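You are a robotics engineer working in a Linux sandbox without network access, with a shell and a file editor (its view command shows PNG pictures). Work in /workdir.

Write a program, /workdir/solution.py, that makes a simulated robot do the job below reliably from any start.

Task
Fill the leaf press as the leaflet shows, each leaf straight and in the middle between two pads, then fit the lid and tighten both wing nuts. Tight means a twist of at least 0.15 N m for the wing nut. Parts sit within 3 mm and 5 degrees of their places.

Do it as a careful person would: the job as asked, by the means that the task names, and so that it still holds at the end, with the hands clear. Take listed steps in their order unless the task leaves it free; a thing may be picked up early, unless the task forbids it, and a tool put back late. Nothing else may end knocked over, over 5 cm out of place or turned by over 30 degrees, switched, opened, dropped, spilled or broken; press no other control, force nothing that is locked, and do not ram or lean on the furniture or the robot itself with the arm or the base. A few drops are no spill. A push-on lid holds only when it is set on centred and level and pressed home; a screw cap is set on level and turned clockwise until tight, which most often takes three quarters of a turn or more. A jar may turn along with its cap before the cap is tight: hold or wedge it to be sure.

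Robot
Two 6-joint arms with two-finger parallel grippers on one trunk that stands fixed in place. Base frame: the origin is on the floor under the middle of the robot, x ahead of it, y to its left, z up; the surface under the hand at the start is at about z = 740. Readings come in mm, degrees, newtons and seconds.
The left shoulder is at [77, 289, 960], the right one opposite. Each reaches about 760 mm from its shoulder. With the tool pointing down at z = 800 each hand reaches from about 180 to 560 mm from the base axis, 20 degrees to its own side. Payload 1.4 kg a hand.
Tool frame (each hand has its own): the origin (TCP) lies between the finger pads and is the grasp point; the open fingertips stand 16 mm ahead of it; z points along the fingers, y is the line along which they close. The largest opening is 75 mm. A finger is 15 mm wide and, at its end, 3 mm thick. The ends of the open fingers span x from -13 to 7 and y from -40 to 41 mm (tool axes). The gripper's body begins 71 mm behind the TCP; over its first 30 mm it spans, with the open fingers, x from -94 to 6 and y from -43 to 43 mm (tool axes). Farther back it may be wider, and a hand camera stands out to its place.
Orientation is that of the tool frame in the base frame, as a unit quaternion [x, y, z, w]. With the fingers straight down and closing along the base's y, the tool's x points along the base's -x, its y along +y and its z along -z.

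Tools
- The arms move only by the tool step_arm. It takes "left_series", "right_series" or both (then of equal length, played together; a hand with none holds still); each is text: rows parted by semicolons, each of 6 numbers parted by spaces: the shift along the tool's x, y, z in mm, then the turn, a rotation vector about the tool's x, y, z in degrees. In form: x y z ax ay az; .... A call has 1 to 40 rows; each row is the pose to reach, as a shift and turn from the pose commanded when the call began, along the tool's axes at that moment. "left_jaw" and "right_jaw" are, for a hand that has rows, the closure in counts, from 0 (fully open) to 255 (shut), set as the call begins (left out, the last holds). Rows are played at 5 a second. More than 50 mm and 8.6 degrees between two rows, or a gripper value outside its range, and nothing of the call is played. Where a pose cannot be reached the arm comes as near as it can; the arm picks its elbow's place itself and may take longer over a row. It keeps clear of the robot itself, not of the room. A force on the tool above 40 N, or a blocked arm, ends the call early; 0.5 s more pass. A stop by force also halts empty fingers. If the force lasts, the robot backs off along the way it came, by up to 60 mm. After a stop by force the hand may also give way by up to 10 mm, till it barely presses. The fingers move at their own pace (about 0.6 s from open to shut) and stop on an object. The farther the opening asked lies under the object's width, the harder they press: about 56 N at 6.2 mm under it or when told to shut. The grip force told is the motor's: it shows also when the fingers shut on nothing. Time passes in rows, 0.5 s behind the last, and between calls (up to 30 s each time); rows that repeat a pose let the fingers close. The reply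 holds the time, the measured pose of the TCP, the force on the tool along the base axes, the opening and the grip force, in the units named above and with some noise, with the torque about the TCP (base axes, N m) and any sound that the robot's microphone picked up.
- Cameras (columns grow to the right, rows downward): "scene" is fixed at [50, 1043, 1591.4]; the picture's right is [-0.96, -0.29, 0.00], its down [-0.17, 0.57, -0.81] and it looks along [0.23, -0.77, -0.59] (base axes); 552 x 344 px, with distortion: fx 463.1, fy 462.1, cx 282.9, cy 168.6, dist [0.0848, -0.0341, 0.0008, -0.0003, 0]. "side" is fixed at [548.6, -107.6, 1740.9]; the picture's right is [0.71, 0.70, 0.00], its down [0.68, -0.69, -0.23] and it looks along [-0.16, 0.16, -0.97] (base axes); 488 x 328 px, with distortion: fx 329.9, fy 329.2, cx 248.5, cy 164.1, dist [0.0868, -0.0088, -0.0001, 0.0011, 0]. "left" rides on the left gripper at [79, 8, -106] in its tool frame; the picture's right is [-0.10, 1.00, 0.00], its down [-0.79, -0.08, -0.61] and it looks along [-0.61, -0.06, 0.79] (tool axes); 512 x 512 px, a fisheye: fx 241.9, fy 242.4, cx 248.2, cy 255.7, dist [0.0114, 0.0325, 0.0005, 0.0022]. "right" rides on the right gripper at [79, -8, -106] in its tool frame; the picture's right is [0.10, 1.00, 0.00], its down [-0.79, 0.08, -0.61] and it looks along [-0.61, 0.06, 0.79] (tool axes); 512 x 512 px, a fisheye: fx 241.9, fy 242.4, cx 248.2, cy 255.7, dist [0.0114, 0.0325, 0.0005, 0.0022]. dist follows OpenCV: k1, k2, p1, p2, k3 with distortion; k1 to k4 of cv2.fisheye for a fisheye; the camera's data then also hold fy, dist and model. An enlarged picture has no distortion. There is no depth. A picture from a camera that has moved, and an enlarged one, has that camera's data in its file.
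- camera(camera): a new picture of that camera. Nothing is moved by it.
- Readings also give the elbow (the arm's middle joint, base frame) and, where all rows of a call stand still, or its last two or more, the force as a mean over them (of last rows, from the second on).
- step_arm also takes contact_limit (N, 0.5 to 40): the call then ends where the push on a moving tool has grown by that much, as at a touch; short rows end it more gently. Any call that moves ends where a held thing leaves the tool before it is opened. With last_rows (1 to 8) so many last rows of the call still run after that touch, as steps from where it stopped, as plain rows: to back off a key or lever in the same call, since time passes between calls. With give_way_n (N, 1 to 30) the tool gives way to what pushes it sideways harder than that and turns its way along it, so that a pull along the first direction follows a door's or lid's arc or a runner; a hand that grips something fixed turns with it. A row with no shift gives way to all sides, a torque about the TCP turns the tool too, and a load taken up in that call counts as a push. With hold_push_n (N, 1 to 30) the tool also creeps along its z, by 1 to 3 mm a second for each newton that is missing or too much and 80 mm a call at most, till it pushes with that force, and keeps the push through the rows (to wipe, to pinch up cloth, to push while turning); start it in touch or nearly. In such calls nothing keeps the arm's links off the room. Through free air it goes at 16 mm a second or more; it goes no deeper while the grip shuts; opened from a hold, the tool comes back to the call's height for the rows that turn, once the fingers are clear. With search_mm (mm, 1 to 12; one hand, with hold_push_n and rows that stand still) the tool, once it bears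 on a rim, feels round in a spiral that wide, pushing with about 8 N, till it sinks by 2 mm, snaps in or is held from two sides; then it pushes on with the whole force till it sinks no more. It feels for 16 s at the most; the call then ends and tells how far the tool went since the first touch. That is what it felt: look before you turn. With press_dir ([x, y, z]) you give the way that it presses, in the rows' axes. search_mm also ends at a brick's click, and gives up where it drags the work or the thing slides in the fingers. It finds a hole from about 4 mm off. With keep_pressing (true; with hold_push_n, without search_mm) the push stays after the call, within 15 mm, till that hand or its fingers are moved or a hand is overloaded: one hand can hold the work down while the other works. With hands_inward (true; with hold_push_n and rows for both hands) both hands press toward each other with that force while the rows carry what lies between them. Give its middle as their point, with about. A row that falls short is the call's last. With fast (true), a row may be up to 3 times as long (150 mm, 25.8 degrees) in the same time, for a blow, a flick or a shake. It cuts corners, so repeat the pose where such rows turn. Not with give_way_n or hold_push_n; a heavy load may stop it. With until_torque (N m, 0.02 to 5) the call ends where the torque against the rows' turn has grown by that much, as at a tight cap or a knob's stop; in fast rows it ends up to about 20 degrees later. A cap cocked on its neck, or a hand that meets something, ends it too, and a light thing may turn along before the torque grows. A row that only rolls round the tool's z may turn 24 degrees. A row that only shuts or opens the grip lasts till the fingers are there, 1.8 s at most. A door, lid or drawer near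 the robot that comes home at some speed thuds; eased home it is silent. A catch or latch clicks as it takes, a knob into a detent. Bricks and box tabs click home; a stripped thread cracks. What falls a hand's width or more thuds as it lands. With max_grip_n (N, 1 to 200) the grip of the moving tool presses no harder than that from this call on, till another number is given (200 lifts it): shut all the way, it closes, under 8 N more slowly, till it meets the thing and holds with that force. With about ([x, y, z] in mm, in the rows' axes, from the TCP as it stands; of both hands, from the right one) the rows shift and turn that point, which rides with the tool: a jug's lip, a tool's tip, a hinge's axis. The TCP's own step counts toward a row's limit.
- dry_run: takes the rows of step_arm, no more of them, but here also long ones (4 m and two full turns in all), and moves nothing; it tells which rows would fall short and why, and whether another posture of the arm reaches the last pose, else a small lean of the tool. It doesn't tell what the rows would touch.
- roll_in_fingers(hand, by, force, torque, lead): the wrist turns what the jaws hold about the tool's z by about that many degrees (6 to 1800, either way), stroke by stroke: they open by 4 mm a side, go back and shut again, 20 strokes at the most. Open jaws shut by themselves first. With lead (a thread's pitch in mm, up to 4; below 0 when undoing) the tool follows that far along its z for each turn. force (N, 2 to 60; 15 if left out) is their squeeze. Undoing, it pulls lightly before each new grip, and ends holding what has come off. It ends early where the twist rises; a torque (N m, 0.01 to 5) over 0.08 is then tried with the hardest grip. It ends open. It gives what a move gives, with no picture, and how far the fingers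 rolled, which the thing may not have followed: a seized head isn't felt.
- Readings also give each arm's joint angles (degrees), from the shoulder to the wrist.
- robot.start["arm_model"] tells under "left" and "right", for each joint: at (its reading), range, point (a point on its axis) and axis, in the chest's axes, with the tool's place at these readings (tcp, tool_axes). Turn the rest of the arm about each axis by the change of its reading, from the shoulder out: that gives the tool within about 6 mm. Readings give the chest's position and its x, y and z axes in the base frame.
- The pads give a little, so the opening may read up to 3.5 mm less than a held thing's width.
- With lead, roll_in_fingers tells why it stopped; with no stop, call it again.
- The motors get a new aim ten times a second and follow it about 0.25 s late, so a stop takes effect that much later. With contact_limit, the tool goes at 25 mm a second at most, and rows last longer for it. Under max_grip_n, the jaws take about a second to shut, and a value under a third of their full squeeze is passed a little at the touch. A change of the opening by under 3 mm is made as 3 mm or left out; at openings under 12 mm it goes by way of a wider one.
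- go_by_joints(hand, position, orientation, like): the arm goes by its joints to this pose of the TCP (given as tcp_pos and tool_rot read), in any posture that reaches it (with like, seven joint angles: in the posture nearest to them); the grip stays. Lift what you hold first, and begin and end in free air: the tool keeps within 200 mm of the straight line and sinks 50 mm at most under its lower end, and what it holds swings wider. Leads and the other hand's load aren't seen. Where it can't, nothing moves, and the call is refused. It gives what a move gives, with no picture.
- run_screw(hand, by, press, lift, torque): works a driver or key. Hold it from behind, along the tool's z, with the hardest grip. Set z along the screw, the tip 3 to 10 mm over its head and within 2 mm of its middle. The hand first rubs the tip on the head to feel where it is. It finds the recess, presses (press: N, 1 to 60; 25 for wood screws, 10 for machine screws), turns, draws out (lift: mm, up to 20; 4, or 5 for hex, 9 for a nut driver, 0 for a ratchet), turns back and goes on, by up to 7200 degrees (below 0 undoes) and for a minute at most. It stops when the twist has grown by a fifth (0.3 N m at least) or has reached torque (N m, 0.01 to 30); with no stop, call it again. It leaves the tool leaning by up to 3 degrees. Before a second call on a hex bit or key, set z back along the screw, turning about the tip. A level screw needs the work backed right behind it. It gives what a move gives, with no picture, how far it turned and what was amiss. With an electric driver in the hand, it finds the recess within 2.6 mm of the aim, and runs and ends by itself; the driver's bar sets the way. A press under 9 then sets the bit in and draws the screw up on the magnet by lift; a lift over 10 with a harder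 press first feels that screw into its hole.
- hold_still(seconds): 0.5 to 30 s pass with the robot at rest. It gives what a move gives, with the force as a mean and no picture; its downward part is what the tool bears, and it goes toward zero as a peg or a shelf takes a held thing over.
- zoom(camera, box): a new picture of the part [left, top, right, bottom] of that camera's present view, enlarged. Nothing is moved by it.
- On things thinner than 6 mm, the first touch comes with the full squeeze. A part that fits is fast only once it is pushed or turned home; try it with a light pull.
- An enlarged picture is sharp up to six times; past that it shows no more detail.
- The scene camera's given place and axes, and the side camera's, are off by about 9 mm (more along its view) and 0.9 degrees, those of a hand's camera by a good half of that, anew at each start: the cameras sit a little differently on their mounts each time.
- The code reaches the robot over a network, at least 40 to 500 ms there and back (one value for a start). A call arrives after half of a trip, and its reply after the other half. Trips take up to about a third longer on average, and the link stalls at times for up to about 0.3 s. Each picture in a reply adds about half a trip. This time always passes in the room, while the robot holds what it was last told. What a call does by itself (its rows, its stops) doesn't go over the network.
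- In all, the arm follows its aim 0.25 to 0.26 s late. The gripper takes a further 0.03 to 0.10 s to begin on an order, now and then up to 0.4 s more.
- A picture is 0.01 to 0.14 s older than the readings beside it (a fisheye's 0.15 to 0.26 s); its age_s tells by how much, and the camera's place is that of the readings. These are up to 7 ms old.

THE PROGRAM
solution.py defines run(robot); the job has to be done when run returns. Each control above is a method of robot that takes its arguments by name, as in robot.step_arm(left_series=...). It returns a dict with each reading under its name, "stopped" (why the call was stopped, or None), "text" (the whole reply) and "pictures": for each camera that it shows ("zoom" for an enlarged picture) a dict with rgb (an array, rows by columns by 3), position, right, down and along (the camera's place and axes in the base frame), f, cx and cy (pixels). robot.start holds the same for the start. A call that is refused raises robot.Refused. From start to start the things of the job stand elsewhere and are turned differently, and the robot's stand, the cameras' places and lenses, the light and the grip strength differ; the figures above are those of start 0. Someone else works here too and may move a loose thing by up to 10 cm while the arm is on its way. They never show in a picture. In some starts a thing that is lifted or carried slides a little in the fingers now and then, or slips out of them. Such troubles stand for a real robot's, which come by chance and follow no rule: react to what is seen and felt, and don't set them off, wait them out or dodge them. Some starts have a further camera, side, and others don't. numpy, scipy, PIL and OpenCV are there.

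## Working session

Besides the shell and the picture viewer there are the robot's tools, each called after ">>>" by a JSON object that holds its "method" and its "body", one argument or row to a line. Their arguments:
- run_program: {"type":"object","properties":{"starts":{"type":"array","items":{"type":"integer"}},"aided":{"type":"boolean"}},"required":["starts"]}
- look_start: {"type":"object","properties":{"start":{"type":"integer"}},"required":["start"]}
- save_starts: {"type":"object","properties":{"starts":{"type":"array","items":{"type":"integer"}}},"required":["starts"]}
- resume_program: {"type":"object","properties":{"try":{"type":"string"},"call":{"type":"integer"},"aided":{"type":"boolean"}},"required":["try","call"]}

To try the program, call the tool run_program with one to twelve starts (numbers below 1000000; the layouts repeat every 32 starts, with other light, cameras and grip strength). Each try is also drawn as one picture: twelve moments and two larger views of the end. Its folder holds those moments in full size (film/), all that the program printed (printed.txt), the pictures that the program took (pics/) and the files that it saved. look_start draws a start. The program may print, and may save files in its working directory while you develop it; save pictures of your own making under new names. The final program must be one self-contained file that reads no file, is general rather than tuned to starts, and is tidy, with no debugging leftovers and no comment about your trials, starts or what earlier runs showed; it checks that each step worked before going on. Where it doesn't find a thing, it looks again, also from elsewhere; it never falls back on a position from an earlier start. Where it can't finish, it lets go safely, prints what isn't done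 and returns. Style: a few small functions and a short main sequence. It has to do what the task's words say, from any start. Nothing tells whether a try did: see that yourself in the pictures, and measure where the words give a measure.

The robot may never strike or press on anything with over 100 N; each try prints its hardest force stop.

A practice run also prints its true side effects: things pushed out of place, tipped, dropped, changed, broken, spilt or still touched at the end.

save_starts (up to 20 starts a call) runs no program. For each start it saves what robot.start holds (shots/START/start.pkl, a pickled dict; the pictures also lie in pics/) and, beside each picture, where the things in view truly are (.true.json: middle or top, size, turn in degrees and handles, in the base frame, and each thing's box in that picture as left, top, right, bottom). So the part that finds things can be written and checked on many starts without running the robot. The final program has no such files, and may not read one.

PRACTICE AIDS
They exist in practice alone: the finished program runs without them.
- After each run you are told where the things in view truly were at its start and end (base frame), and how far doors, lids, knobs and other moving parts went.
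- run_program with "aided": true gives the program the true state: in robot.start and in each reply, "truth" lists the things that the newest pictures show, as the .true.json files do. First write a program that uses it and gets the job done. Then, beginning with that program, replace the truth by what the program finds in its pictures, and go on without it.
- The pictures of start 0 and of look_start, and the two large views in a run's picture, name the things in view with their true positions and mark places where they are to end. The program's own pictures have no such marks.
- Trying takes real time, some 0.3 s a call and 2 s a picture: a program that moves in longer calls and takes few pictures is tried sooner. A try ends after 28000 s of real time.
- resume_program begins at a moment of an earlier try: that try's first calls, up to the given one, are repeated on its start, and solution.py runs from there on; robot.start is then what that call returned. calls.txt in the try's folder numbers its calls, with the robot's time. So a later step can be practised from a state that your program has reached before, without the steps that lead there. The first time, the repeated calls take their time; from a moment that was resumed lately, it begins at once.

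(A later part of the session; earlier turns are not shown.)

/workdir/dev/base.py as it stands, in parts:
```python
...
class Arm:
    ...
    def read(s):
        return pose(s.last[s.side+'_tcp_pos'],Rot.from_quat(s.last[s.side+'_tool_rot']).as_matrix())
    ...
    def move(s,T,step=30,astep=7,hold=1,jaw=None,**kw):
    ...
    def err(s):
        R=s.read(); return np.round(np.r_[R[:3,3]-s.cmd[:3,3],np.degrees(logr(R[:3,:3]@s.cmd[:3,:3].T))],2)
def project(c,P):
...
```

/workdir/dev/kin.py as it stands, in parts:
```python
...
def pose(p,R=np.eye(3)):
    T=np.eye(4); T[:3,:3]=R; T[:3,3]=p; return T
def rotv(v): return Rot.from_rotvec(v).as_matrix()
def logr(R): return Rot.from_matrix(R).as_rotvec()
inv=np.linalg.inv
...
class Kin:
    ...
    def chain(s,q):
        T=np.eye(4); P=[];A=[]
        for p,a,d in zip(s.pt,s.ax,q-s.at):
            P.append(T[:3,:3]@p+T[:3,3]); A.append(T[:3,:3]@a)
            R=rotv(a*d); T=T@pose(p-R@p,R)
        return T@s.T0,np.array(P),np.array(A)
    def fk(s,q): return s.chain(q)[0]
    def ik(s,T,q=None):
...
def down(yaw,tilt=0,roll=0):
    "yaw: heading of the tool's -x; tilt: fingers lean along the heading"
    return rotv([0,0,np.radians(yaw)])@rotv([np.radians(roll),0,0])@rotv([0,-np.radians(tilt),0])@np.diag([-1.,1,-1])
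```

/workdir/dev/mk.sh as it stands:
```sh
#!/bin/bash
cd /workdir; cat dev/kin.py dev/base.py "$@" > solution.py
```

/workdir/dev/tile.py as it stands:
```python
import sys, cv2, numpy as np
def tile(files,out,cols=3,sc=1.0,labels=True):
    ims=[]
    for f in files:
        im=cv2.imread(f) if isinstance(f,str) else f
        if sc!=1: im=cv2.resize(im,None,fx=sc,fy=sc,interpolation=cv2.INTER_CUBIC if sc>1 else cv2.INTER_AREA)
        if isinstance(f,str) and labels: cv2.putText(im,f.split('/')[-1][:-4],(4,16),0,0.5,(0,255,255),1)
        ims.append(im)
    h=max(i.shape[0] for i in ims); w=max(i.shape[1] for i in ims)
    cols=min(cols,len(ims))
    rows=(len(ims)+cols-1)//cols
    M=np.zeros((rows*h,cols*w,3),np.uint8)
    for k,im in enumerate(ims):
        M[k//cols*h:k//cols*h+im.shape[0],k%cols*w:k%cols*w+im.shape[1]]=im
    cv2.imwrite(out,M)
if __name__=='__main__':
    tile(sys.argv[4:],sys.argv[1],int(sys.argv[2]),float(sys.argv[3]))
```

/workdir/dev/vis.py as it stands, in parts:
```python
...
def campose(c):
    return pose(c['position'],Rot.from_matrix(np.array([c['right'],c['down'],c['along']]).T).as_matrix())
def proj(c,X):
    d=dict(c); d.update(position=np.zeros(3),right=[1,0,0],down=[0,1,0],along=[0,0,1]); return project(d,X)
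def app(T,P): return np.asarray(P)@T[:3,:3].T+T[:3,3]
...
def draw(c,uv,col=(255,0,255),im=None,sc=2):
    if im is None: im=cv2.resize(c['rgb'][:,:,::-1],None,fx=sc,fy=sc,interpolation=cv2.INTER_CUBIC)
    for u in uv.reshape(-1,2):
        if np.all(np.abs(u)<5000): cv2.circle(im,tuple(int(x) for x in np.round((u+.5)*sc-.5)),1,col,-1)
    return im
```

```bash
cd /workdir; cat > dev/cal3.py <<'E'
from vis import *
from scipy.optimize import least_squares
log=pickle.load(open('dev/cal2.pkl','rb'))
s=pickle.load(open('shots/0/start.pkl','rb')); K=Kin(s,'left')
X0=inv(K.fk(K.at))@campose(s['pictures']['left'])
def dT(x): return pose(x[:3],rotv(np.radians(x[3:])))
qs=[K.at]
for l in log:
    l['qq']=K.ik(campose(l['zoom'])@inv(X0),l['q'])[0]; l['dir']=np.sign(l['qq']-qs[-1])*(abs(l['qq']-qs[-1])>0.003); qs.append(l['qq'])
    print(np.round(np.degrees(l['qq']-l['q']),2),l['dir'])
def model(x,l,flex=True):
    q=l['qq']; F,P,A=K.chain(q)
    com=app(F,[-44,0,-110]); tau=np.einsum('ij,ij->i',np.cross(com-P,[0,0,-1]),A)/300
    dq=np.radians(x[:6]+x[15:21]*tau+x[21:27]*l['dir'])
    return K.fk(q+dq)@X0@dT(x[6:12])
def f(x,sig):
    B=pose([344+x[12],53+x[13],740],rotv([0,0,np.radians(-7+x[14])])); out=[]
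    for l in log:
        E=inv(B)@model(x,l)@l['T']; out.append(np.r_[E[:3,3]/.2,np.degrees(logr(E[:3,:3]))/.1])
    return np.r_[np.concatenate(out),x/sig]
for name,fl,bl in[('plain',1e-4,[1e-4]*6),('j1',1e-4,[.3]+[1e-4]*5),('flex+j1',1,[.3]+[1e-4]*5),('all',1,[.3]*6)]:
    sig=np.r_[[3]*6,[4]*3,[.5]*3,.4,.4,.4,[fl]*6,bl]
    r=least_squares(f,np.zeros(27),args=(sig,)); e=r.fun[:6*len(log)].reshape(-1,6)*([.2]*3+[.1]*3)
    print(name,np.round(r.x,2),'\n rms',np.round(np.sqrt((e**2).mean(0)),2))
    if name in('j1','all'): print(np.round(e,2))
E
time python3 dev/cal3.py
```

```text
[-0.03 -0.1   0.17 -0.02 -0.01 -0.01] [ 1.  1.  1. -1. -1. -1.]
[ 0.06 -0.01  0.05  0.03 -0.01  0.01] [ 1.  1.  1. -1. -0.  0.]
[ 0.05 -0.04  0.02 -0.03  0.02 -0.01] [-1. -1.  1. -1.  0. -1.]
[-0.01 -0.08  0.14 -0.01 -0.    0.02] [ 1.  1. -1.  1. -0.  1.]
[ 0.06 -0.01  0.12 -0.09 -0.   -0.02] [ 1.  1. -1.  1. -0.  1.]
[-0.   -0.01 -0.    0.02 -0.01  0.06] [-1. -1.  1. -1.  0. -1.]
[ 0.01 -0.    0.12 -0.08 -0.02 -0.05] [-1.  1. -1.  1.  0. -1.]
[-0.03 -0.06  0.06 -0.07  0.   -0.04] [ 1. -1.  1. -1. -0.  1.]
[ 0.05  0.01  0.12 -0.08  0.    0.01] [ 1. -1.  1. -1. -0.  1.]
[ 0.   -0.    0.11 -0.09 -0.01  0.04] [-1.  1. -1.  1.  0. -1.]
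[ 0.04  0.07 -0.06  0.06 -0.01 -0.02] [-1. -1.  1. -1.  0.  1.]
[-0.03 -0.05  0.06 -0.02  0.01 -0.01] [ 1.  1. -1.  1.  0. -1.]
[-0.05 -0.18  0.3  -0.15 -0.06 -0.03] [ 1.  1. -1.  1.  0. -1.]
[-0.01 -0.08  0.05 -0.12  0.01 -0.01] [-1. -0.  1. -1. -0.  1.]
[-0.11 -0.24  0.25 -0.1  -0.03 -0.14] [ 1. -1.  1. -1. -1. -1.]
[-0.08 -0.18  0.28 -0.12 -0.06  0.03] [-1. -1.  1. -1.  1.  1.]
[ 0.06 -0.11  0.14 -0.06  0.03  0.03] [ 1.  1. -1.  1.  1.  1.]
[-0.05  0.01 -0.13  0.04 -0.03 -0.05] [-1.  1. -1.  1. -1. -1.]
[ 0.04 -0.07  0.03 -0.   -0.    0.01] [ 1. -1.  1. -1.  1.  1.]
plain [-0.91  0.21  0.96  0.43 -0.1  -3.98 -6.35  0.12 -5.66  0.39 -0.27  0.2
 -4.8   4.02  0.75  0.   -0.    0.    0.   -0.    0.   -0.   -0.    0.
 -0.    0.   -0.  ] 
 rms [0.6  0.88 0.63 0.19 0.21 0.21]
j1 [-0.9   0.49  0.7   0.45 -0.15 -4.06 -6.48  0.69 -6.14  0.35 -0.25  0.22
 -4.03  3.37  0.67 -0.   -0.    0.    0.    0.    0.   -0.15 -0.    0.
 -0.    0.   -0.  ] 
 rms [0.4  0.36 0.7  0.2  0.22 0.17]
[[ 0.68  0.35 -0.29 -0.04  0.16 -0.05]
 [ 0.14 -0.14 -0.53 -0.15  0.07  0.  ]
 [-0.24  0.25 -0.74 -0.27 -0.03 -0.02]
 [-0.64  0.04 -0.08 -0.14  0.13  0.02]
 [-0.1  -0.41 -0.34  0.13  0.11  0.01]
 [-0.1  -0.64 -0.   -0.17  0.04 -0.1 ]
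 [-0.11  0.3  -0.9  -0.07  0.42 -0.16]
 [ 0.18 -0.02  0.25 -0.14  0.01  0.01]
 [-0.36 -0.58  0.91 -0.08 -0.07 -0.  ]
 [-0.68  0.05 -0.17 -0.02  0.15 -0.07]
 [ 0.27  0.74 -1.04  0.38  0.34  0.05]
 [-0.28  0.25 -0.32 -0.09  0.1  -0.06]
 [-0.34  0.15  0.59 -0.13 -0.04 -0.01]
 [ 0.08 -0.22  0.04 -0.16  0.   -0.01]
 [ 0.36  0.18  1.12 -0.43 -0.14 -0.05]
 [ 0.02  0.03  1.59 -0.42 -0.24  0.49]
 [ 0.72 -0.27  1.   -0.14 -0.37  0.38]
 [-0.76  0.68 -0.46  0.02  0.54 -0.37]
 [ 0.07 -0.03  0.08 -0.1   0.03 -0.02]]
flex+j1 [-0.82  2.39 -0.99  1.12 -0.08 -4.01 -6.13 -0.21 -5.3   0.33 -0.3   0.17
 -1.9   1.52  0.65 -0.   -1.08  0.67  0.93  0.45  0.01 -0.16 -0.    0.
 -0.    0.   -0.  ] 
 rms [0.39 0.46 0.56 0.18 0.13 0.17]
all [-0.8   2.47 -1.37  1.12 -0.06 -3.96 -6.09 -0.16 -5.39  0.37 -0.3   0.16
 -1.65  1.29  0.69  0.   -1.09  1.04  0.53  1.02  0.01 -0.16 -0.02 -0.04
 -0.08  0.03 -0.11] 
 rms [0.32 0.46 0.54 0.17 0.13 0.15]
[[-0.05  0.65  0.19 -0.04  0.2   0.07]
 [ 0.23 -0.07 -0.23 -0.15  0.04  0.01]
 [ 0.25  0.45 -1.16 -0.21  0.05  0.08]
 [-0.21  0.   -0.18 -0.19  0.02 -0.08]
 [-0.1  -0.66  0.14  0.01 -0.09 -0.09]
 [-0.14 -0.81  0.08 -0.16  0.02 -0.01]
 [-0.    0.14 -0.28 -0.17  0.19 -0.06]
 [ 0.24  0.14  0.33 -0.13 -0.   -0.09]
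 [-0.3  -0.85  0.32 -0.01  0.01 -0.1 ]
 [-0.36 -0.35 -0.25 -0.07  0.04  0.03]
 [ 0.16  0.66 -1.31  0.42  0.34 -0.08]
 [ 0.13  0.04 -0.37 -0.13 -0.01  0.06]
 [-0.02 -0.13  0.66 -0.14 -0.12  0.11]
 [ 0.07 -0.25  0.23 -0.16 -0.02 -0.13]
 [ 0.41 -0.19  1.01 -0.29 -0.07  0.07]
 [-0.72  0.62  0.34 -0.1   0.13  0.39]
 [ 0.49  0.01  0.38 -0.04 -0.24  0.28]
 [-0.69  0.59 -0.11 -0.06  0.21 -0.29]
 [ 0.17  0.28  0.19 -0.07 -0.01 -0.12]]
real	0m4.445s
user	0m4.575s
sys	0m0.064s
```

```bash
cd /workdir; cat > dev/exp2.py <<'E'
def run(robot):
    L=Arm(robot,'left'); R=Arm(robot,'right'); log=[]; steps=[]
    th=robot.start['truth']
    def shot(A,tag,c,half,wide=False):
        p=robot.camera(camera=A.side)['pictures'][A.side]
        P=[np.array(c)+np.array([i,j,k])*half for i in(-1,1) for j in(-1,1) for k in (-1,1)]
        uv=project(p,P); box=[int(x) for x in np.clip(np.r_[uv.min(0),uv.max(0)],0,512)]
        z=robot.zoom(camera=A.side,box=box)['pictures']['zoom']
        log.append(dict(tag=tag,side=A.side,q=A.q(),read=A.read(),cmd=A.cmd,pic=p,zoom=z,width=A.last[A.side+'_gripper_width']))
        print(tag,A.err(),z['f'])
    def rows(A,Ts,**kw):
        rs=[]
        for T in Ts:
            D=inv(A.cmd)@T; rs.append(np.r_[D[:3,3],np.degrees(logr(D[:3,:3]))])
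        A.last=robot.step_arm(**{A.side+'_series':';'.join(' '.join('%.3f'%x for x in r) for r in rs)},**kw); A.cmd=Ts[-1]
    L.move(pose([300,330,930],down(0)))
    for n in('green salal leaf','red oak leaf','yellow beech leaf'):
        t=[t for t in th if t['name']==n][0]; c=np.array(t['centre'])
        R.move(pose(c+[0,0,50],down(t['yaw']+180)),hold=2); shot(R,n,c,[30,55,1])
        R.move(pose(c+[40,0,40],down(t['yaw']+90)),hold=2); shot(R,n,c,[30,55,1])
    c=np.array([514,-156,758]); R.move(pose(c+[0,0,60],down(72)),hold=2); shot(R,'lid',c,[50,90,6])
    R.move(pose(c+[-10,0,50],down(-18,15)),hold=2); shot(R,'lid',c,[50,90,6])
    c=np.array([344,53,760])
    for d,y,t in [((0,0,80),40,0),((0,0,80),0,10),((0,0,70),80,20),((-30,30,70),50,30)]:
        R.move(pose(c+d,down(y,t)),hold=2); shot(R,'base',c,[95,48,25])
    R.move(pose([300,-130,900],down(0)))
    R.move(pose([400,-330,830],down(0)))
    for jaw in(0,65,120,200,240,255,0):
        R.move(R.cmd,jaw=jaw,hold=5); shot(R,'fingers',R.cmd[:3,3],[20,50,20]); print(R.last['right_gripper_width'])
    R.move(pose([300,-330,930],down(0)))
    c=np.array([379,247,754]); L.move(pose(c+[0,0,60],down(-76)),hold=2); shot(L,'pad',c,[50,90,3])
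    L.move(pose(c+[0,0,50],down(14,10)),hold=2); shot(L,'pad',c,[50,90,3])
    c=np.array([418,127,750])
    L.move(pose(c+[0,0,100],down(0)),hold=2)
    for d,y,t in [((0,0,40),0,0),((70,0,50),0,0),((0,0,40),-45,10),((0,0,45),-90,0),((0,0,45),0,35)]:
        L.move(pose(c+d,down(y,t)),hold=2); shot(L,'nut_up',c,[24,24,12])
    c=np.array([477,35,746])
    L.move(pose(c+[0,0,100],down(0,15)),hold=2)
    for d,y,t in [((0,0,70),-25,10),((0,0,45),-70,15),((0,0,45),-110,0),((0,0,45),60,0)]:
        L.move(pose(c+d,down(y,t)),hold=2); shot(L,'nut_side',c,[24,24,12])
    L.move(pose([344,100,900],down(0)),hold=2)
    T=pose([344,53,830],down(-7)); L.move(T,hold=2)
    rs=np.random.RandomState(0)
    for mode in range(4):
        for k in range(8):
            T1=T@pose(rs.randn(3)*2,rotv(rs.randn(3)*.01)); q=L.kin.ik(T1,L.q())[0]
            if mode==0: rows(L,[T1,T1])
            if mode==1: rows(L,[T1]+[L.kin.fk(q+np.radians(a*(-1)**i)) for i,a in enumerate(np.linspace(.8,.1,10))]+[T1,T1])
            if mode==2: rows(L,[T1]+[L.kin.fk(q+np.radians(a*(-1)**i)) for i,a in enumerate(np.linspace(.6,.1,8)) for _ in(0,1)]+[T1,T1])
            if mode==3: rows(L,[L.kin.fk(q+np.radians(a)) for a in (-1,-1,-.7,-.4,-.2,0,0)])
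            dq=np.degrees(L.kin.ik(L.read(),q)[0]-q); print(mode,L.err(),np.round(dq,2))
            if mode>0: shot(L,('rep',mode),[344,53,765],[90,40,25])
    pickle.dump(log,open('log.pkl','wb'))
E
dev/mk.sh dev/exp2.py
```

```text
(no output)
```

>>> {"method": "run_program", "body": {
  "starts": [0],
  "aided": true
}}

```text
start 0: the program ran to its end; ended at 244 s after 178 calls; force stops 0; side effects: none; picture: runs/005_start0/film.png
truly, at the start (base frame, mm): press base middle [344.0, 53.0, 769.0], turned -7.0 degrees; blotting pad middle [379.0, 247.0, 754.0], turned -76.0 degrees; red oak leaf middle [353.0, -104.0, 753.0], turned -108.0 degrees; blotting pad middle [461.0, 268.0, 754.0], turned -76.0 degrees; yellow beech leaf middle [433.0, -130.0, 753.0], turned -108.0 degrees; blotting pad middle [544.0, 289.0, 754.0], turned -76.0 degrees; green salal leaf middle [272.0, -77.0, 753.0], turned -108.0 degrees; blotting pad middle [626.0, 310.0, 754.0], turned -76.0 degrees; press lid middle [514.0, -156.0, 758.0], turned -108.0 degrees; wing nut middle [418.0, 127.0, 750.0], turned -93.0 degrees; wing nut middle [477.0, 35.0, 746.0], turned -25.0 degrees; leaf rest middle [393.0, -117.0, 746.0], turned -108.0 degrees; pad rest middle [502.0, 279.0, 746.0], turned -76.0 degrees; leaf press leaflet middle [741.0, -59.0, 873.0], turned -99.0 degrees
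truly, at the end (base frame, mm): press base middle [340.0, 52.0, 769.0], turned -9.0 degrees; blotting pad middle [379.0, 247.0, 754.0], turned -76.0 degrees; red oak leaf middle [353.0, -104.0, 753.0], turned -108.0 degrees; blotting pad middle [461.0, 268.0, 754.0], turned -76.0 degrees; yellow beech leaf middle [433.0, -130.0, 753.0], turned -108.0 degrees; blotting pad middle [544.0, 289.0, 754.0], turned -76.0 degrees; green salal leaf middle [272.0, -77.0, 753.0], turned -108.0 degrees; blotting pad middle [626.0, 310.0, 754.0], turned -76.0 degrees; press lid middle [514.0, -156.0, 758.0], turned -108.0 degrees; wing nut middle [473.0, 137.0, 750.0], turned -84.0 degrees; wing nut middle [477.0, 35.0, 746.0], turned -25.0 degrees; leaf rest middle [393.0, -117.0, 746.0], turned -108.0 degrees; pad rest middle [502.0, 279.0, 746.0], turned -76.0 degrees; leaf press leaflet middle [741.0, -59.0, 873.0], turned -99.0 degrees; blue t-shirt middle [498.0, -569.0, 742.0], its own corners (two of the hem, then the upper outer ends) [[246.0, -436.0, 742.0], [292.0, -766.0, 742.0], [647.0, -803.0, 743.0], [577.0, -303.0, 743.0]], the middle of its top edge [699.0, -541.0, 742.0], 100% lying open
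79  -3.6  -63.51] 209.8
2 [115.69 -32.95 -70.75   2.85  -3.64 -63.73] [  1.73  31.56 -42.44   7.97   4.2  -62.06]
('rep', 2) [115.69 -32.95 -70.75   2.85  -3.64 -63.73] 210.9
2 [113.04 -31.61 -73.65   2.96  -3.55 -63.65] [  1.38  31.64 -41.54   8.02   2.94 -62.38]
('rep', 2) [113.04 -31.61 -73.65   2.96  -3.55 -63.65] 210.3
2 [119.16 -33.51 -67.46   2.37  -4.42 -63.77] [  0.76  29.76 -39.23   6.11   2.2  -63.15]
('rep', 2) [119.16 -33.51 -67.46   2.37  -4.42 -63.77] 209.2
2 [114.87 -32.33 -68.91   2.75  -3.45 -63.81] [  1.34  30.38 -40.49   7.06   3.34 -62.57]
('rep', 2) [114.87 -32.33 -68.91   2.75  -3.45 -63.81] 210.9
2 [116.02 -27.71 -70.3    3.19  -4.06 -63.55] [  0.68  29.96 -39.03   6.39   3.05 -63.01]
('rep', 2) [116.02 -27.71 -70.3    3.19  -4.06 -63.55] 210.3
2 [114.19 -33.36 -70.26   2.32  -3.17 -63.43] [  1.1   30.78 -40.69   7.41   2.08 -62.43]
('rep', 2) [114.19 -33.36 -70.26   2.32  -3.17 -63.43] 209.8
2 [113.25 -31.   -72.07   2.83  -3.47 -63.63] [  1.36  30.88 -40.67   7.22   3.4  -62.35]
('rep', 2) [113.25 -31.   -72.07   2.83  -3.47 -63.63] 211.4
2 [115.25 -29.33 -73.48   2.67  -4.28 -63.45] [  0.86  29.52 -37.53   4.55   3.11 -62.71]
('rep', 2) [115.25 -29.33 -73.48   2.67  -4.28 -63.45] 210.9
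3 [114.9  -37.66 -73.53   0.29  -4.12 -63.89] [  0.67  30.31 -38.76   5.28  -0.08 -63.28]
('rep', 3) [114.9  -37.66 -73.53   0.29  -4.12 -63.89] 211.9
3 [109.95 -39.78 -73.09   0.52  -3.32 -63.65] [  1.51  30.08 -38.86   5.23   0.81 -62.18]
('rep', 3) [109.95 -39.78 -73.09   0.52  -3.32 -63.65] 214.2
3 [111.   -36.63 -73.39   0.63  -4.25 -63.7 ] [  0.97  28.44 -35.53   2.91   0.81 -62.8 ]
('rep', 3) [111.   -36.63 -73.39   0.63  -4.25 -63.7 ] 215.3
3 [ 1.1076e+02 -3.7710e+01 -7.4450e+01 -4.0000e-02 -3.7900e+00 -6.3640e+01] [  0.9   30.2  -38.57   5.31  -0.22 -62.77]
('rep', 3) [ 1.1076e+02 -3.7710e+01 -7.4450e+01 -4.0000e-02 -3.7900e+00 -6.3640e+01] 213.6
3 [111.18 -39.02 -69.86   0.48  -3.95 -63.47] [  1.51  30.07 -39.85   6.31   1.43 -62.  ]
('rep', 3) [111.18 -39.02 -69.86   0.48  -3.95 -63.47] 214.8
3 [106.28 -40.3  -73.31   0.49  -2.83 -63.51] [  1.67  30.24 -39.21   5.96   0.54 -61.87]
('rep', 3) [106.28 -40.3  -73.31   0.49  -2.83 -63.51] 215.3
3 [106.63 -36.48 -71.89   0.66  -3.92 -63.79] [  1.51  27.47 -34.4    2.01   1.5  -62.36]
('rep', 3) [106.63 -36.48 -71.89   0.66  -3.92 -63.79] 216.4
3 [106.   -38.83 -74.08   0.27  -3.42 -63.42] [  1.39  30.39 -39.19   6.52  -0.1  -62.06]
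('rep', 3) [106.   -38.83 -74.08   0.27  -3.42 -63.42] 214.8
```

```bash
cd /workdir; d=$(ls -d runs/* | tail -1); echo $d; grep -v "^('rep" $d/printed.txt; python3 dev/tile.py view/a.png 5 0.65 $(ls $d/pics/*zoom.png | sed -n '1,8p;13,21p');  python3 dev/tile.py view/b.png 3 1 $(ls $d/pics/*zoom.png | sed -n '22,30p')
```

```text
runs/005_start0
green salal leaf [ 1.   -0.5   0.4   0.16 -0.03 -0.39] 755.1
green salal leaf [-1.3  -0.2  -1.2  -0.1   0.13  0.51] 539.1
red oak leaf [ 0.5  -1.1  -2.5  -0.23  0.12 -0.23] 748.3
red oak leaf [ 0.3   0.4   2.1  -0.04 -0.23  0.51] 548.6
yellow beech leaf [-1.   -0.6  -1.8  -0.13  0.19 -0.23] 751.1
yellow beech leaf [-0.5   1.2   2.7   0.08 -0.24  0.62] 553.7
lid [ 0.5  -1.3  -3.2  -0.29  0.21 -0.55] 411.1
lid [-1.5   1.2  -2.3  -0.05  0.47  0.46] 363.6
base [ 1.7   0.4   3.7   0.26 -0.39 -0.27] 361.1
base [-0.5  -0.4  -2.2  -0.14  0.36  0.33] 399.7
base [-0.8  -0.7  -3.3  -0.44  0.27 -0.18] 291.4
base [ 1.6   1.   -2.   -0.17  0.34  0.36] 177.4
fingers [-1.4   2.8  -1.7  -0.57  0.11 -0.34] 532.5
74.9
fingers [-0.7   3.3  -1.8  -0.34 -0.11  0.11] 532.5
56.0
fingers [-0.1   3.7  -2.   -0.23 -0.11  0.11] 527.2
39.9
fingers [ 0.7   3.5  -1.8  -0.23 -0.23  0.11] 528.9
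16.1
fingers [ 0.8   3.5  -1.8  -0.23 -0.23  0.11] 528.9
3.8
fingers [ 0.8   3.8  -1.8  -0.23 -0.23  0.23] 528.9
0.0
fingers [ 0.7   3.5  -2.   -0.23 -0.23  0.23] 528.9
74.9
pad [-2.3   2.9   1.1  -0.04  0.32  0.54] 451.3
pad [-1.   -0.8  -0.9   0.05  0.3  -0.5 ] 356.4
nut_up [ 3.8   1.9   2.3   0.23 -0.46  0.11] 1412.3
nut_up [-0.6  -0.2   2.2   0.34 -0.34  0.  ] 935.4
nut_up [-0.8   1.1  -2.2   0.29  0.32  0.16] 1101.9
nut_up [-0.1   0.2   1.2  -0.32 -0.    0.49] 1476.8
nut_up [-0.2   1.2  -2.    0.14  0.45 -0.44] 1224.4
nut_side [ 0.5  -0.2   1.1   0.03 -0.23  0.2 ] 1251.8
nut_side [-0.6   1.5  -2.6   0.27  0.25  0.26] 1274.1
nut_side [ 0.7  -0.5   1.9  -0.09 -0.07  0.37] 1230.4
nut_side [  -4.8     1.5    -3.5    -0.44    1.04 -122.26] 1244.1
0 [119.7  -29.92 -69.54   2.49  -4.62 -63.34] [  1.05  31.41 -42.44   8.25   3.97 -62.35]
0 [118.02 -29.23 -70.71   2.63  -4.5  -62.97] [  0.64  29.35 -37.87   4.8    3.08 -62.47]
0 [117.38 -29.73 -69.71   2.63  -4.64 -63.8 ] [  1.11  29.41 -38.48   5.17   3.88 -62.79]
0 [116.53 -27.58 -75.31   2.92  -4.33 -63.83] [  0.91  30.05 -38.16   4.72   3.74 -63.04]
0 [120.66 -27.27 -69.91   2.27  -5.32 -63.09] [  0.39  28.21 -36.09   3.     3.67 -62.82]
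0 [116.02 -30.59 -71.58   2.77  -4.02 -63.73] [  0.83  28.29 -35.48   2.53   2.84 -63.08]
0 [117.95 -31.59 -70.77   3.14  -4.27 -64.18] [  0.88  29.38 -37.48   4.23   2.77 -63.49]
0 [112.64 -32.96 -71.72   3.17  -2.94 -63.28] [  1.31  30.49 -39.64   6.48   2.58 -62.11]
1 [113.05 -28.78 -72.19   3.44  -3.46 -63.74] [  1.15  30.32 -39.35   6.38   3.32 -62.73]
1 [116.04 -29.94 -70.57   2.79  -4.07 -63.52] [  0.81  29.59 -38.26   5.32   2.69 -62.86]
1 [114.05 -28.92 -71.13   3.33  -3.91 -63.64] [  1.1   28.33 -35.81   3.14   3.7  -62.72]
1 [112.75 -30.22 -72.31   3.17  -3.72 -63.59] [  1.48  30.03 -38.99   5.83   3.84 -62.22]
1 [117.56 -26.93 -69.4    3.08  -4.71 -63.54] [  0.36  27.76 -34.9    2.63   2.9  -63.4 ]
1 [115.27 -29.54 -72.73   3.35  -3.75 -63.71] [  1.26  31.06 -40.7    7.     3.85 -62.56]
1 [118.69 -33.43 -68.64   2.32  -3.92 -63.7 ] [  0.7   29.77 -38.91   5.59   1.96 -63.14]
1 [115.1  -31.83 -70.98   2.79  -3.6  -63.51] [  1.3   31.06 -41.21   7.63   3.24 -62.3 ]
2 [115.69 -32.95 -70.75   2.85  -3.64 -63.73] [  1.73  31.56 -42.44   7.97   4.2  -62.06]
2 [113.04 -31.61 -73.65   2.96  -3.55 -63.65] [  1.38  31.64 -41.54   8.02   2.94 -62.38]
2 [119.16 -33.51 -67.46   2.37  -4.42 -63.77] [  0.76  29.76 -39.23   6.11   2.2  -63.15]
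2 [114.87 -32.33 -68.91   2.75  -3.45 -63.81] [  1.34  30.38 -40.49   7.06   3.34 -62.57]
2 [116.02 -27.71 -70.3    3.19  -4.06 -63.55] [  0.68  29.96 -39.03   6.39   3.05 -63.01]
2 [114.19 -33.36 -70.26   2.32  -3.17 -63.43] [  1.1   30.78 -40.69   7.41   2.08 -62.43]
2 [113.25 -31.   -72.07   2.83  -3.47 -63.63] [  1.36  30.88 -40.67   7.22   3.4  -62.35]
2 [115.25 -29.33 -73.48   2.67  -4.28 -63.45] [  0.86  29.52 -37.53   4.55   3.11 -62.71]
3 [114.9  -37.66 -73.53   0.29  -4.12 -63.89] [  0.67  30.31 -38.76   5.28  -0.08 -63.28]
3 [109.95 -39.78 -73.09   0.52  -3.32 -63.65] [  1.51  30.08 -38.86   5.23   0.81 -62.18]
3 [111.   -36.63 -73.39   0.63  -4.25 -63.7 ] [  0.97  28.44 -35.53   2.91   0.81 -62.8 ]
3 [ 1.1076e+02 -3.7710e+01 -7.4450e+01 -4.0000e-02 -3.7900e+00 -6.3640e+01] [  0.9   30.2  -38.57   5.31  -0.22 -62.77]
3 [111.18 -39.02 -69.86   0.48  -3.95 -63.47] [  1.51  30.07 -39.85   6.31   1.43 -62.  ]
3 [106.28 -40.3  -73.31   0.49  -2.83 -63.51] [  1.67  30.24 -39.21   5.96   0.54 -61.87]
3 [106.63 -36.48 -71.89   0.66  -3.92 -63.79] [  1.51  27.47 -34.4    2.01   1.5  -62.36]
3 [106.   -38.83 -74.08   0.27  -3.42 -63.42] [  1.39  30.39 -39.19   6.52  -0.1  -62.06]
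```

View /workdir/view/a.png

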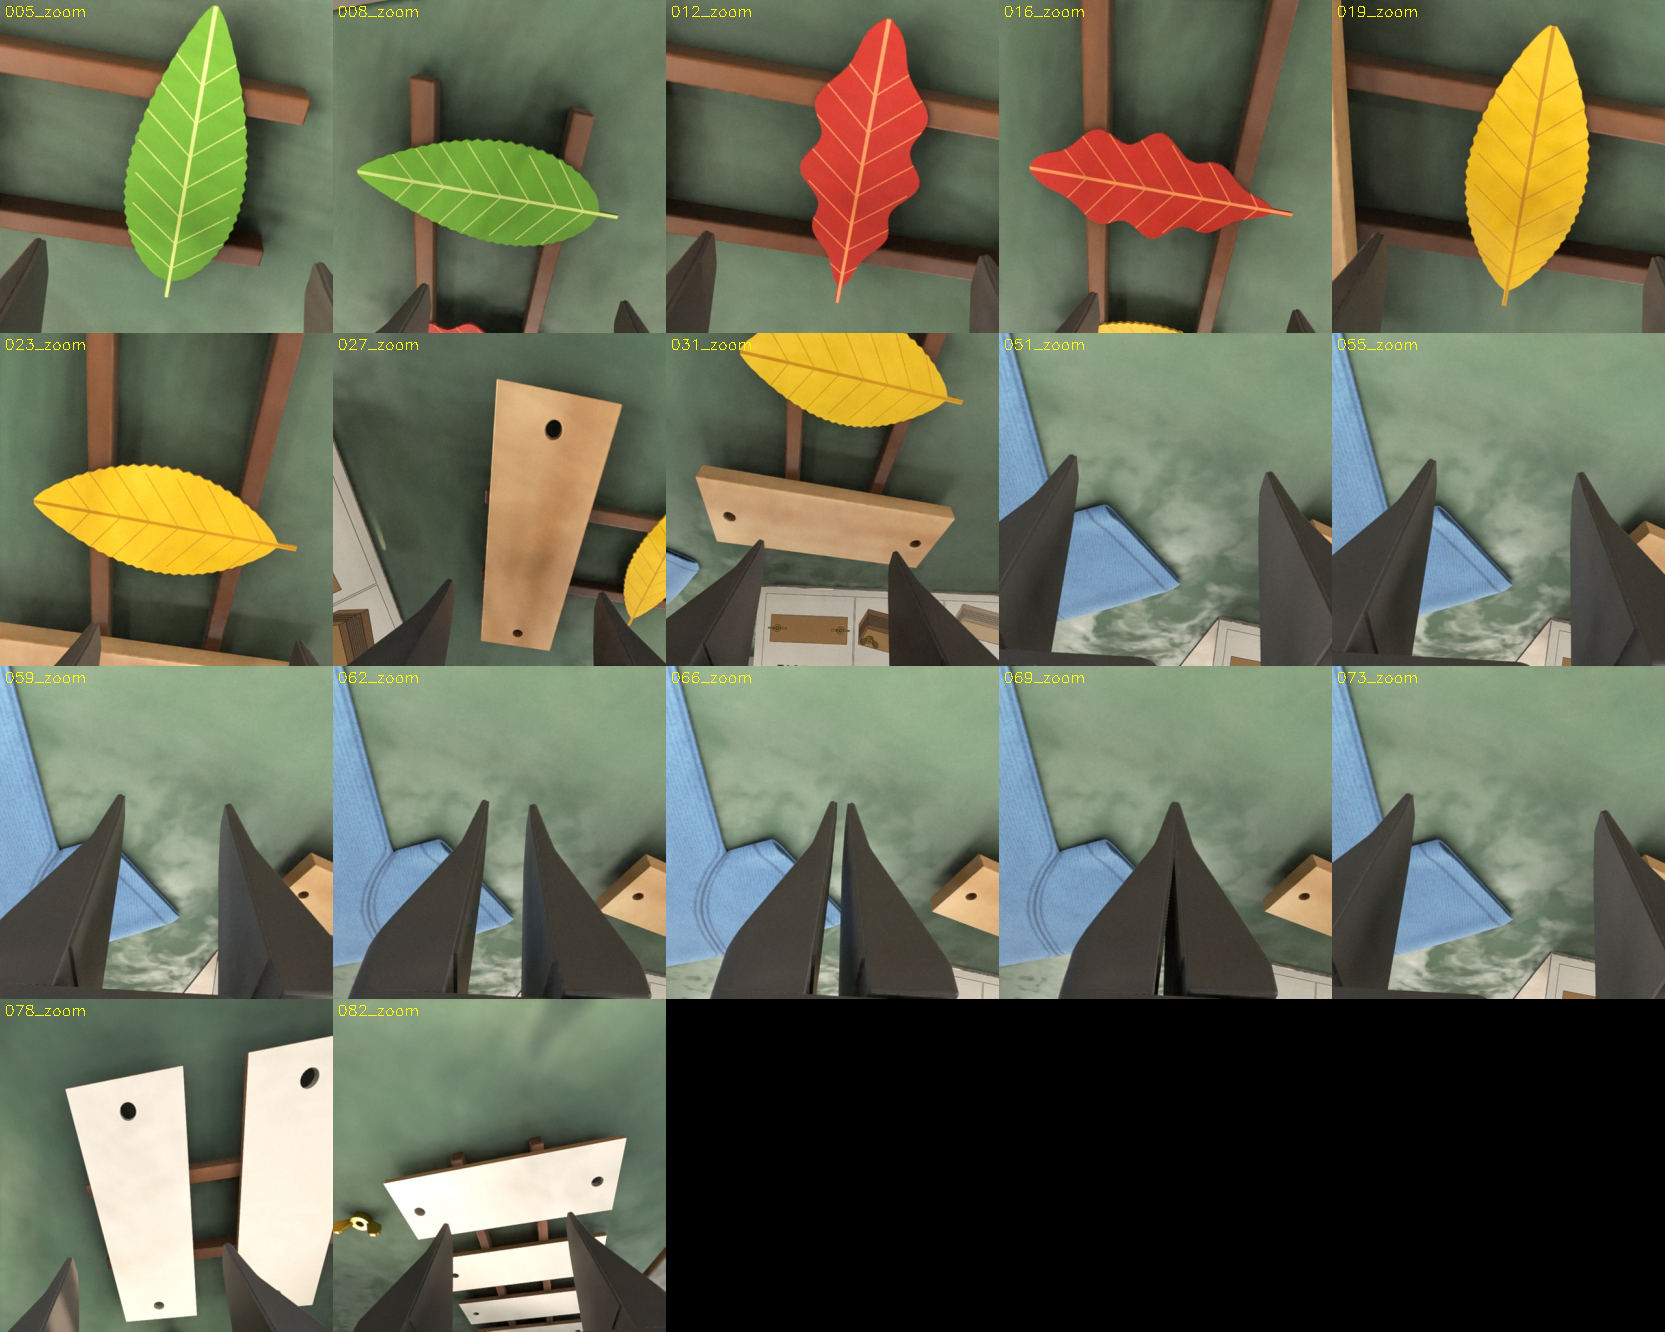

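View /workdir/view/b.png

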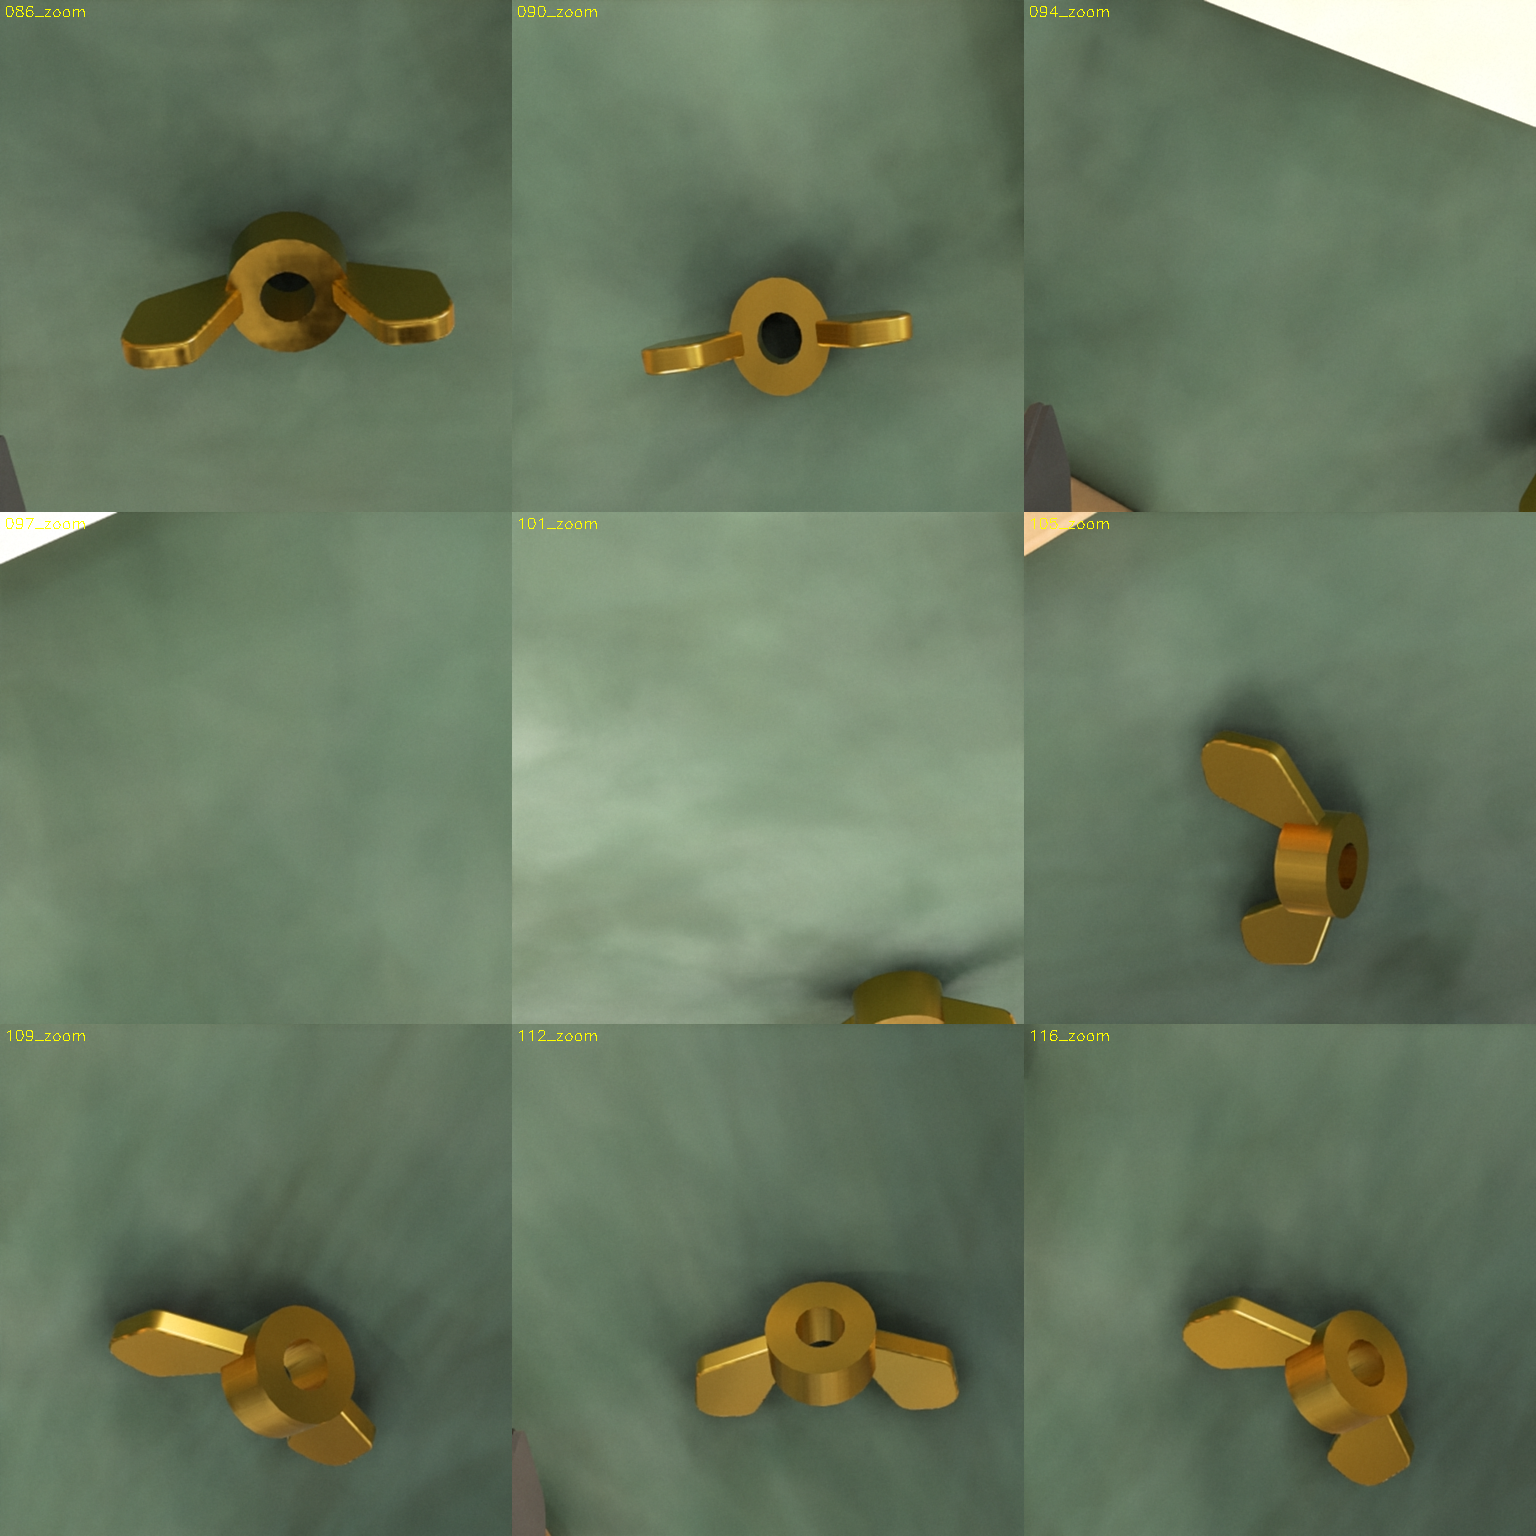

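```bash
cd /workdir; cat > dev/shapes1.py <<'E'
from vis import *
from tile import tile
from scipy.optimize import least_squares
log=pickle.load(open('runs/005_start0/log.pkl','rb'))
log1=pickle.load(open('runs/004_start0/log.pkl','rb'))
for side,lg in (('left',log1+log[:29]),('right',log)):
    L=[l for l in lg if l['side']==side]
    A=np.vstack([np.c_[l['read'][:3,:3],np.eye(3)] for l in L]); b=np.concatenate([l['zoom']['position']-l['read'][:3,3] for l in L])
    x=np.linalg.lstsq(A,b,rcond=None)[0]; print(side,np.round(x,2),np.round((A@x-b).std(),2))
    print(np.round(np.mean([(inv(l['read'])@campose(l['zoom']))[:3,:3].T for l in L],0),4))
for side in('left','right'):
    X=[]
    for i in range(32):
        s=pickle.load(open(f'shots/{i}/start.pkl','rb'))
        T=inv(pose(s[side+'_tcp_pos'],Rot.from_quat(s[side+'_tool_rot']).as_matrix()))@campose(s['pictures'][side])
        X.append(np.r_[T[:3,3],T[:3,0],T[:3,2]])
    print(np.round(np.mean(X,0),4),np.round(np.std(X,0),4))
    print({(p['f'],p['cx'],p['cy'],tuple(p['dist'])) for p in [pickle.load(open(f'shots/{i}/start.pkl','rb'))['pictures'][side] for i in range(32)]})
F=[l for l in log if l['tag']=='fingers']
ims=[]
for l in F[:1]:
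    c=l['zoom']; X=inv(l['read'])@campose(c)
    im=cv2.resize(c['rgb'][:,:,::-1],None,fx=3,fy=3,interpolation=cv2.INTER_CUBIC); im=np.clip(im*1.6,0,255).astype(np.uint8)
    for s in(-1,1):
        P=np.array([[x,s*y,z] for x in(-8,7) for y in(37.5,40.5) for z in(16,0,-20)])
        draw(c,proj(c,app(inv(X),P)),im=im,sc=3)
    cv2.imwrite('view/a.png',im[400:1300])
E
python3 dev/shapes1.py
```

```text
left [  79.51    7.68 -106.49    0.43    0.59   -1.05] 0.16
[[-9.670e-02  9.953e-01  7.000e-04]
 [-7.873e-01 -7.600e-02 -6.119e-01]
 [-6.090e-01 -5.970e-02  7.910e-01]]
right [  79.42   -7.82 -106.17   -1.51    0.72    1.12] 0.2
[[ 9.780e-02  9.952e-01  2.000e-04]
 [-7.873e-01  7.750e-02 -6.117e-01]
 [-6.088e-01  5.960e-02  7.911e-01]]
[ 7.952670e+01  7.735200e+00 -1.055939e+02 -9.750000e-02  9.952000e-01
 -2.000000e-04 -6.091000e-01 -5.950000e-02  7.909000e-01] [4.367e-01 4.813e-01 1.856e-01 1.000e-03 1.000e-04 1.200e-03 8.000e-04
 1.000e-03 6.000e-04]
{(241.9, 248.2, 255.7, (np.float64(0.0114), np.float64(0.0325), np.float64(0.0005), np.float64(0.0022)))}
[ 7.947810e+01 -7.809400e+00 -1.071013e+02  9.730000e-02  9.953000e-01
  3.000000e-04 -6.090000e-01  5.930000e-02  7.910000e-01] [9.182e-01 9.958e-01 1.510e-01 1.200e-03 1.000e-04 1.300e-03 9.000e-04
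 1.100e-03 7.000e-04]
{(241.9, 248.2, 255.7, (np.float64(0.0114), np.float64(0.0325), np.float64(0.0005), np.float64(0.0022)))}
```

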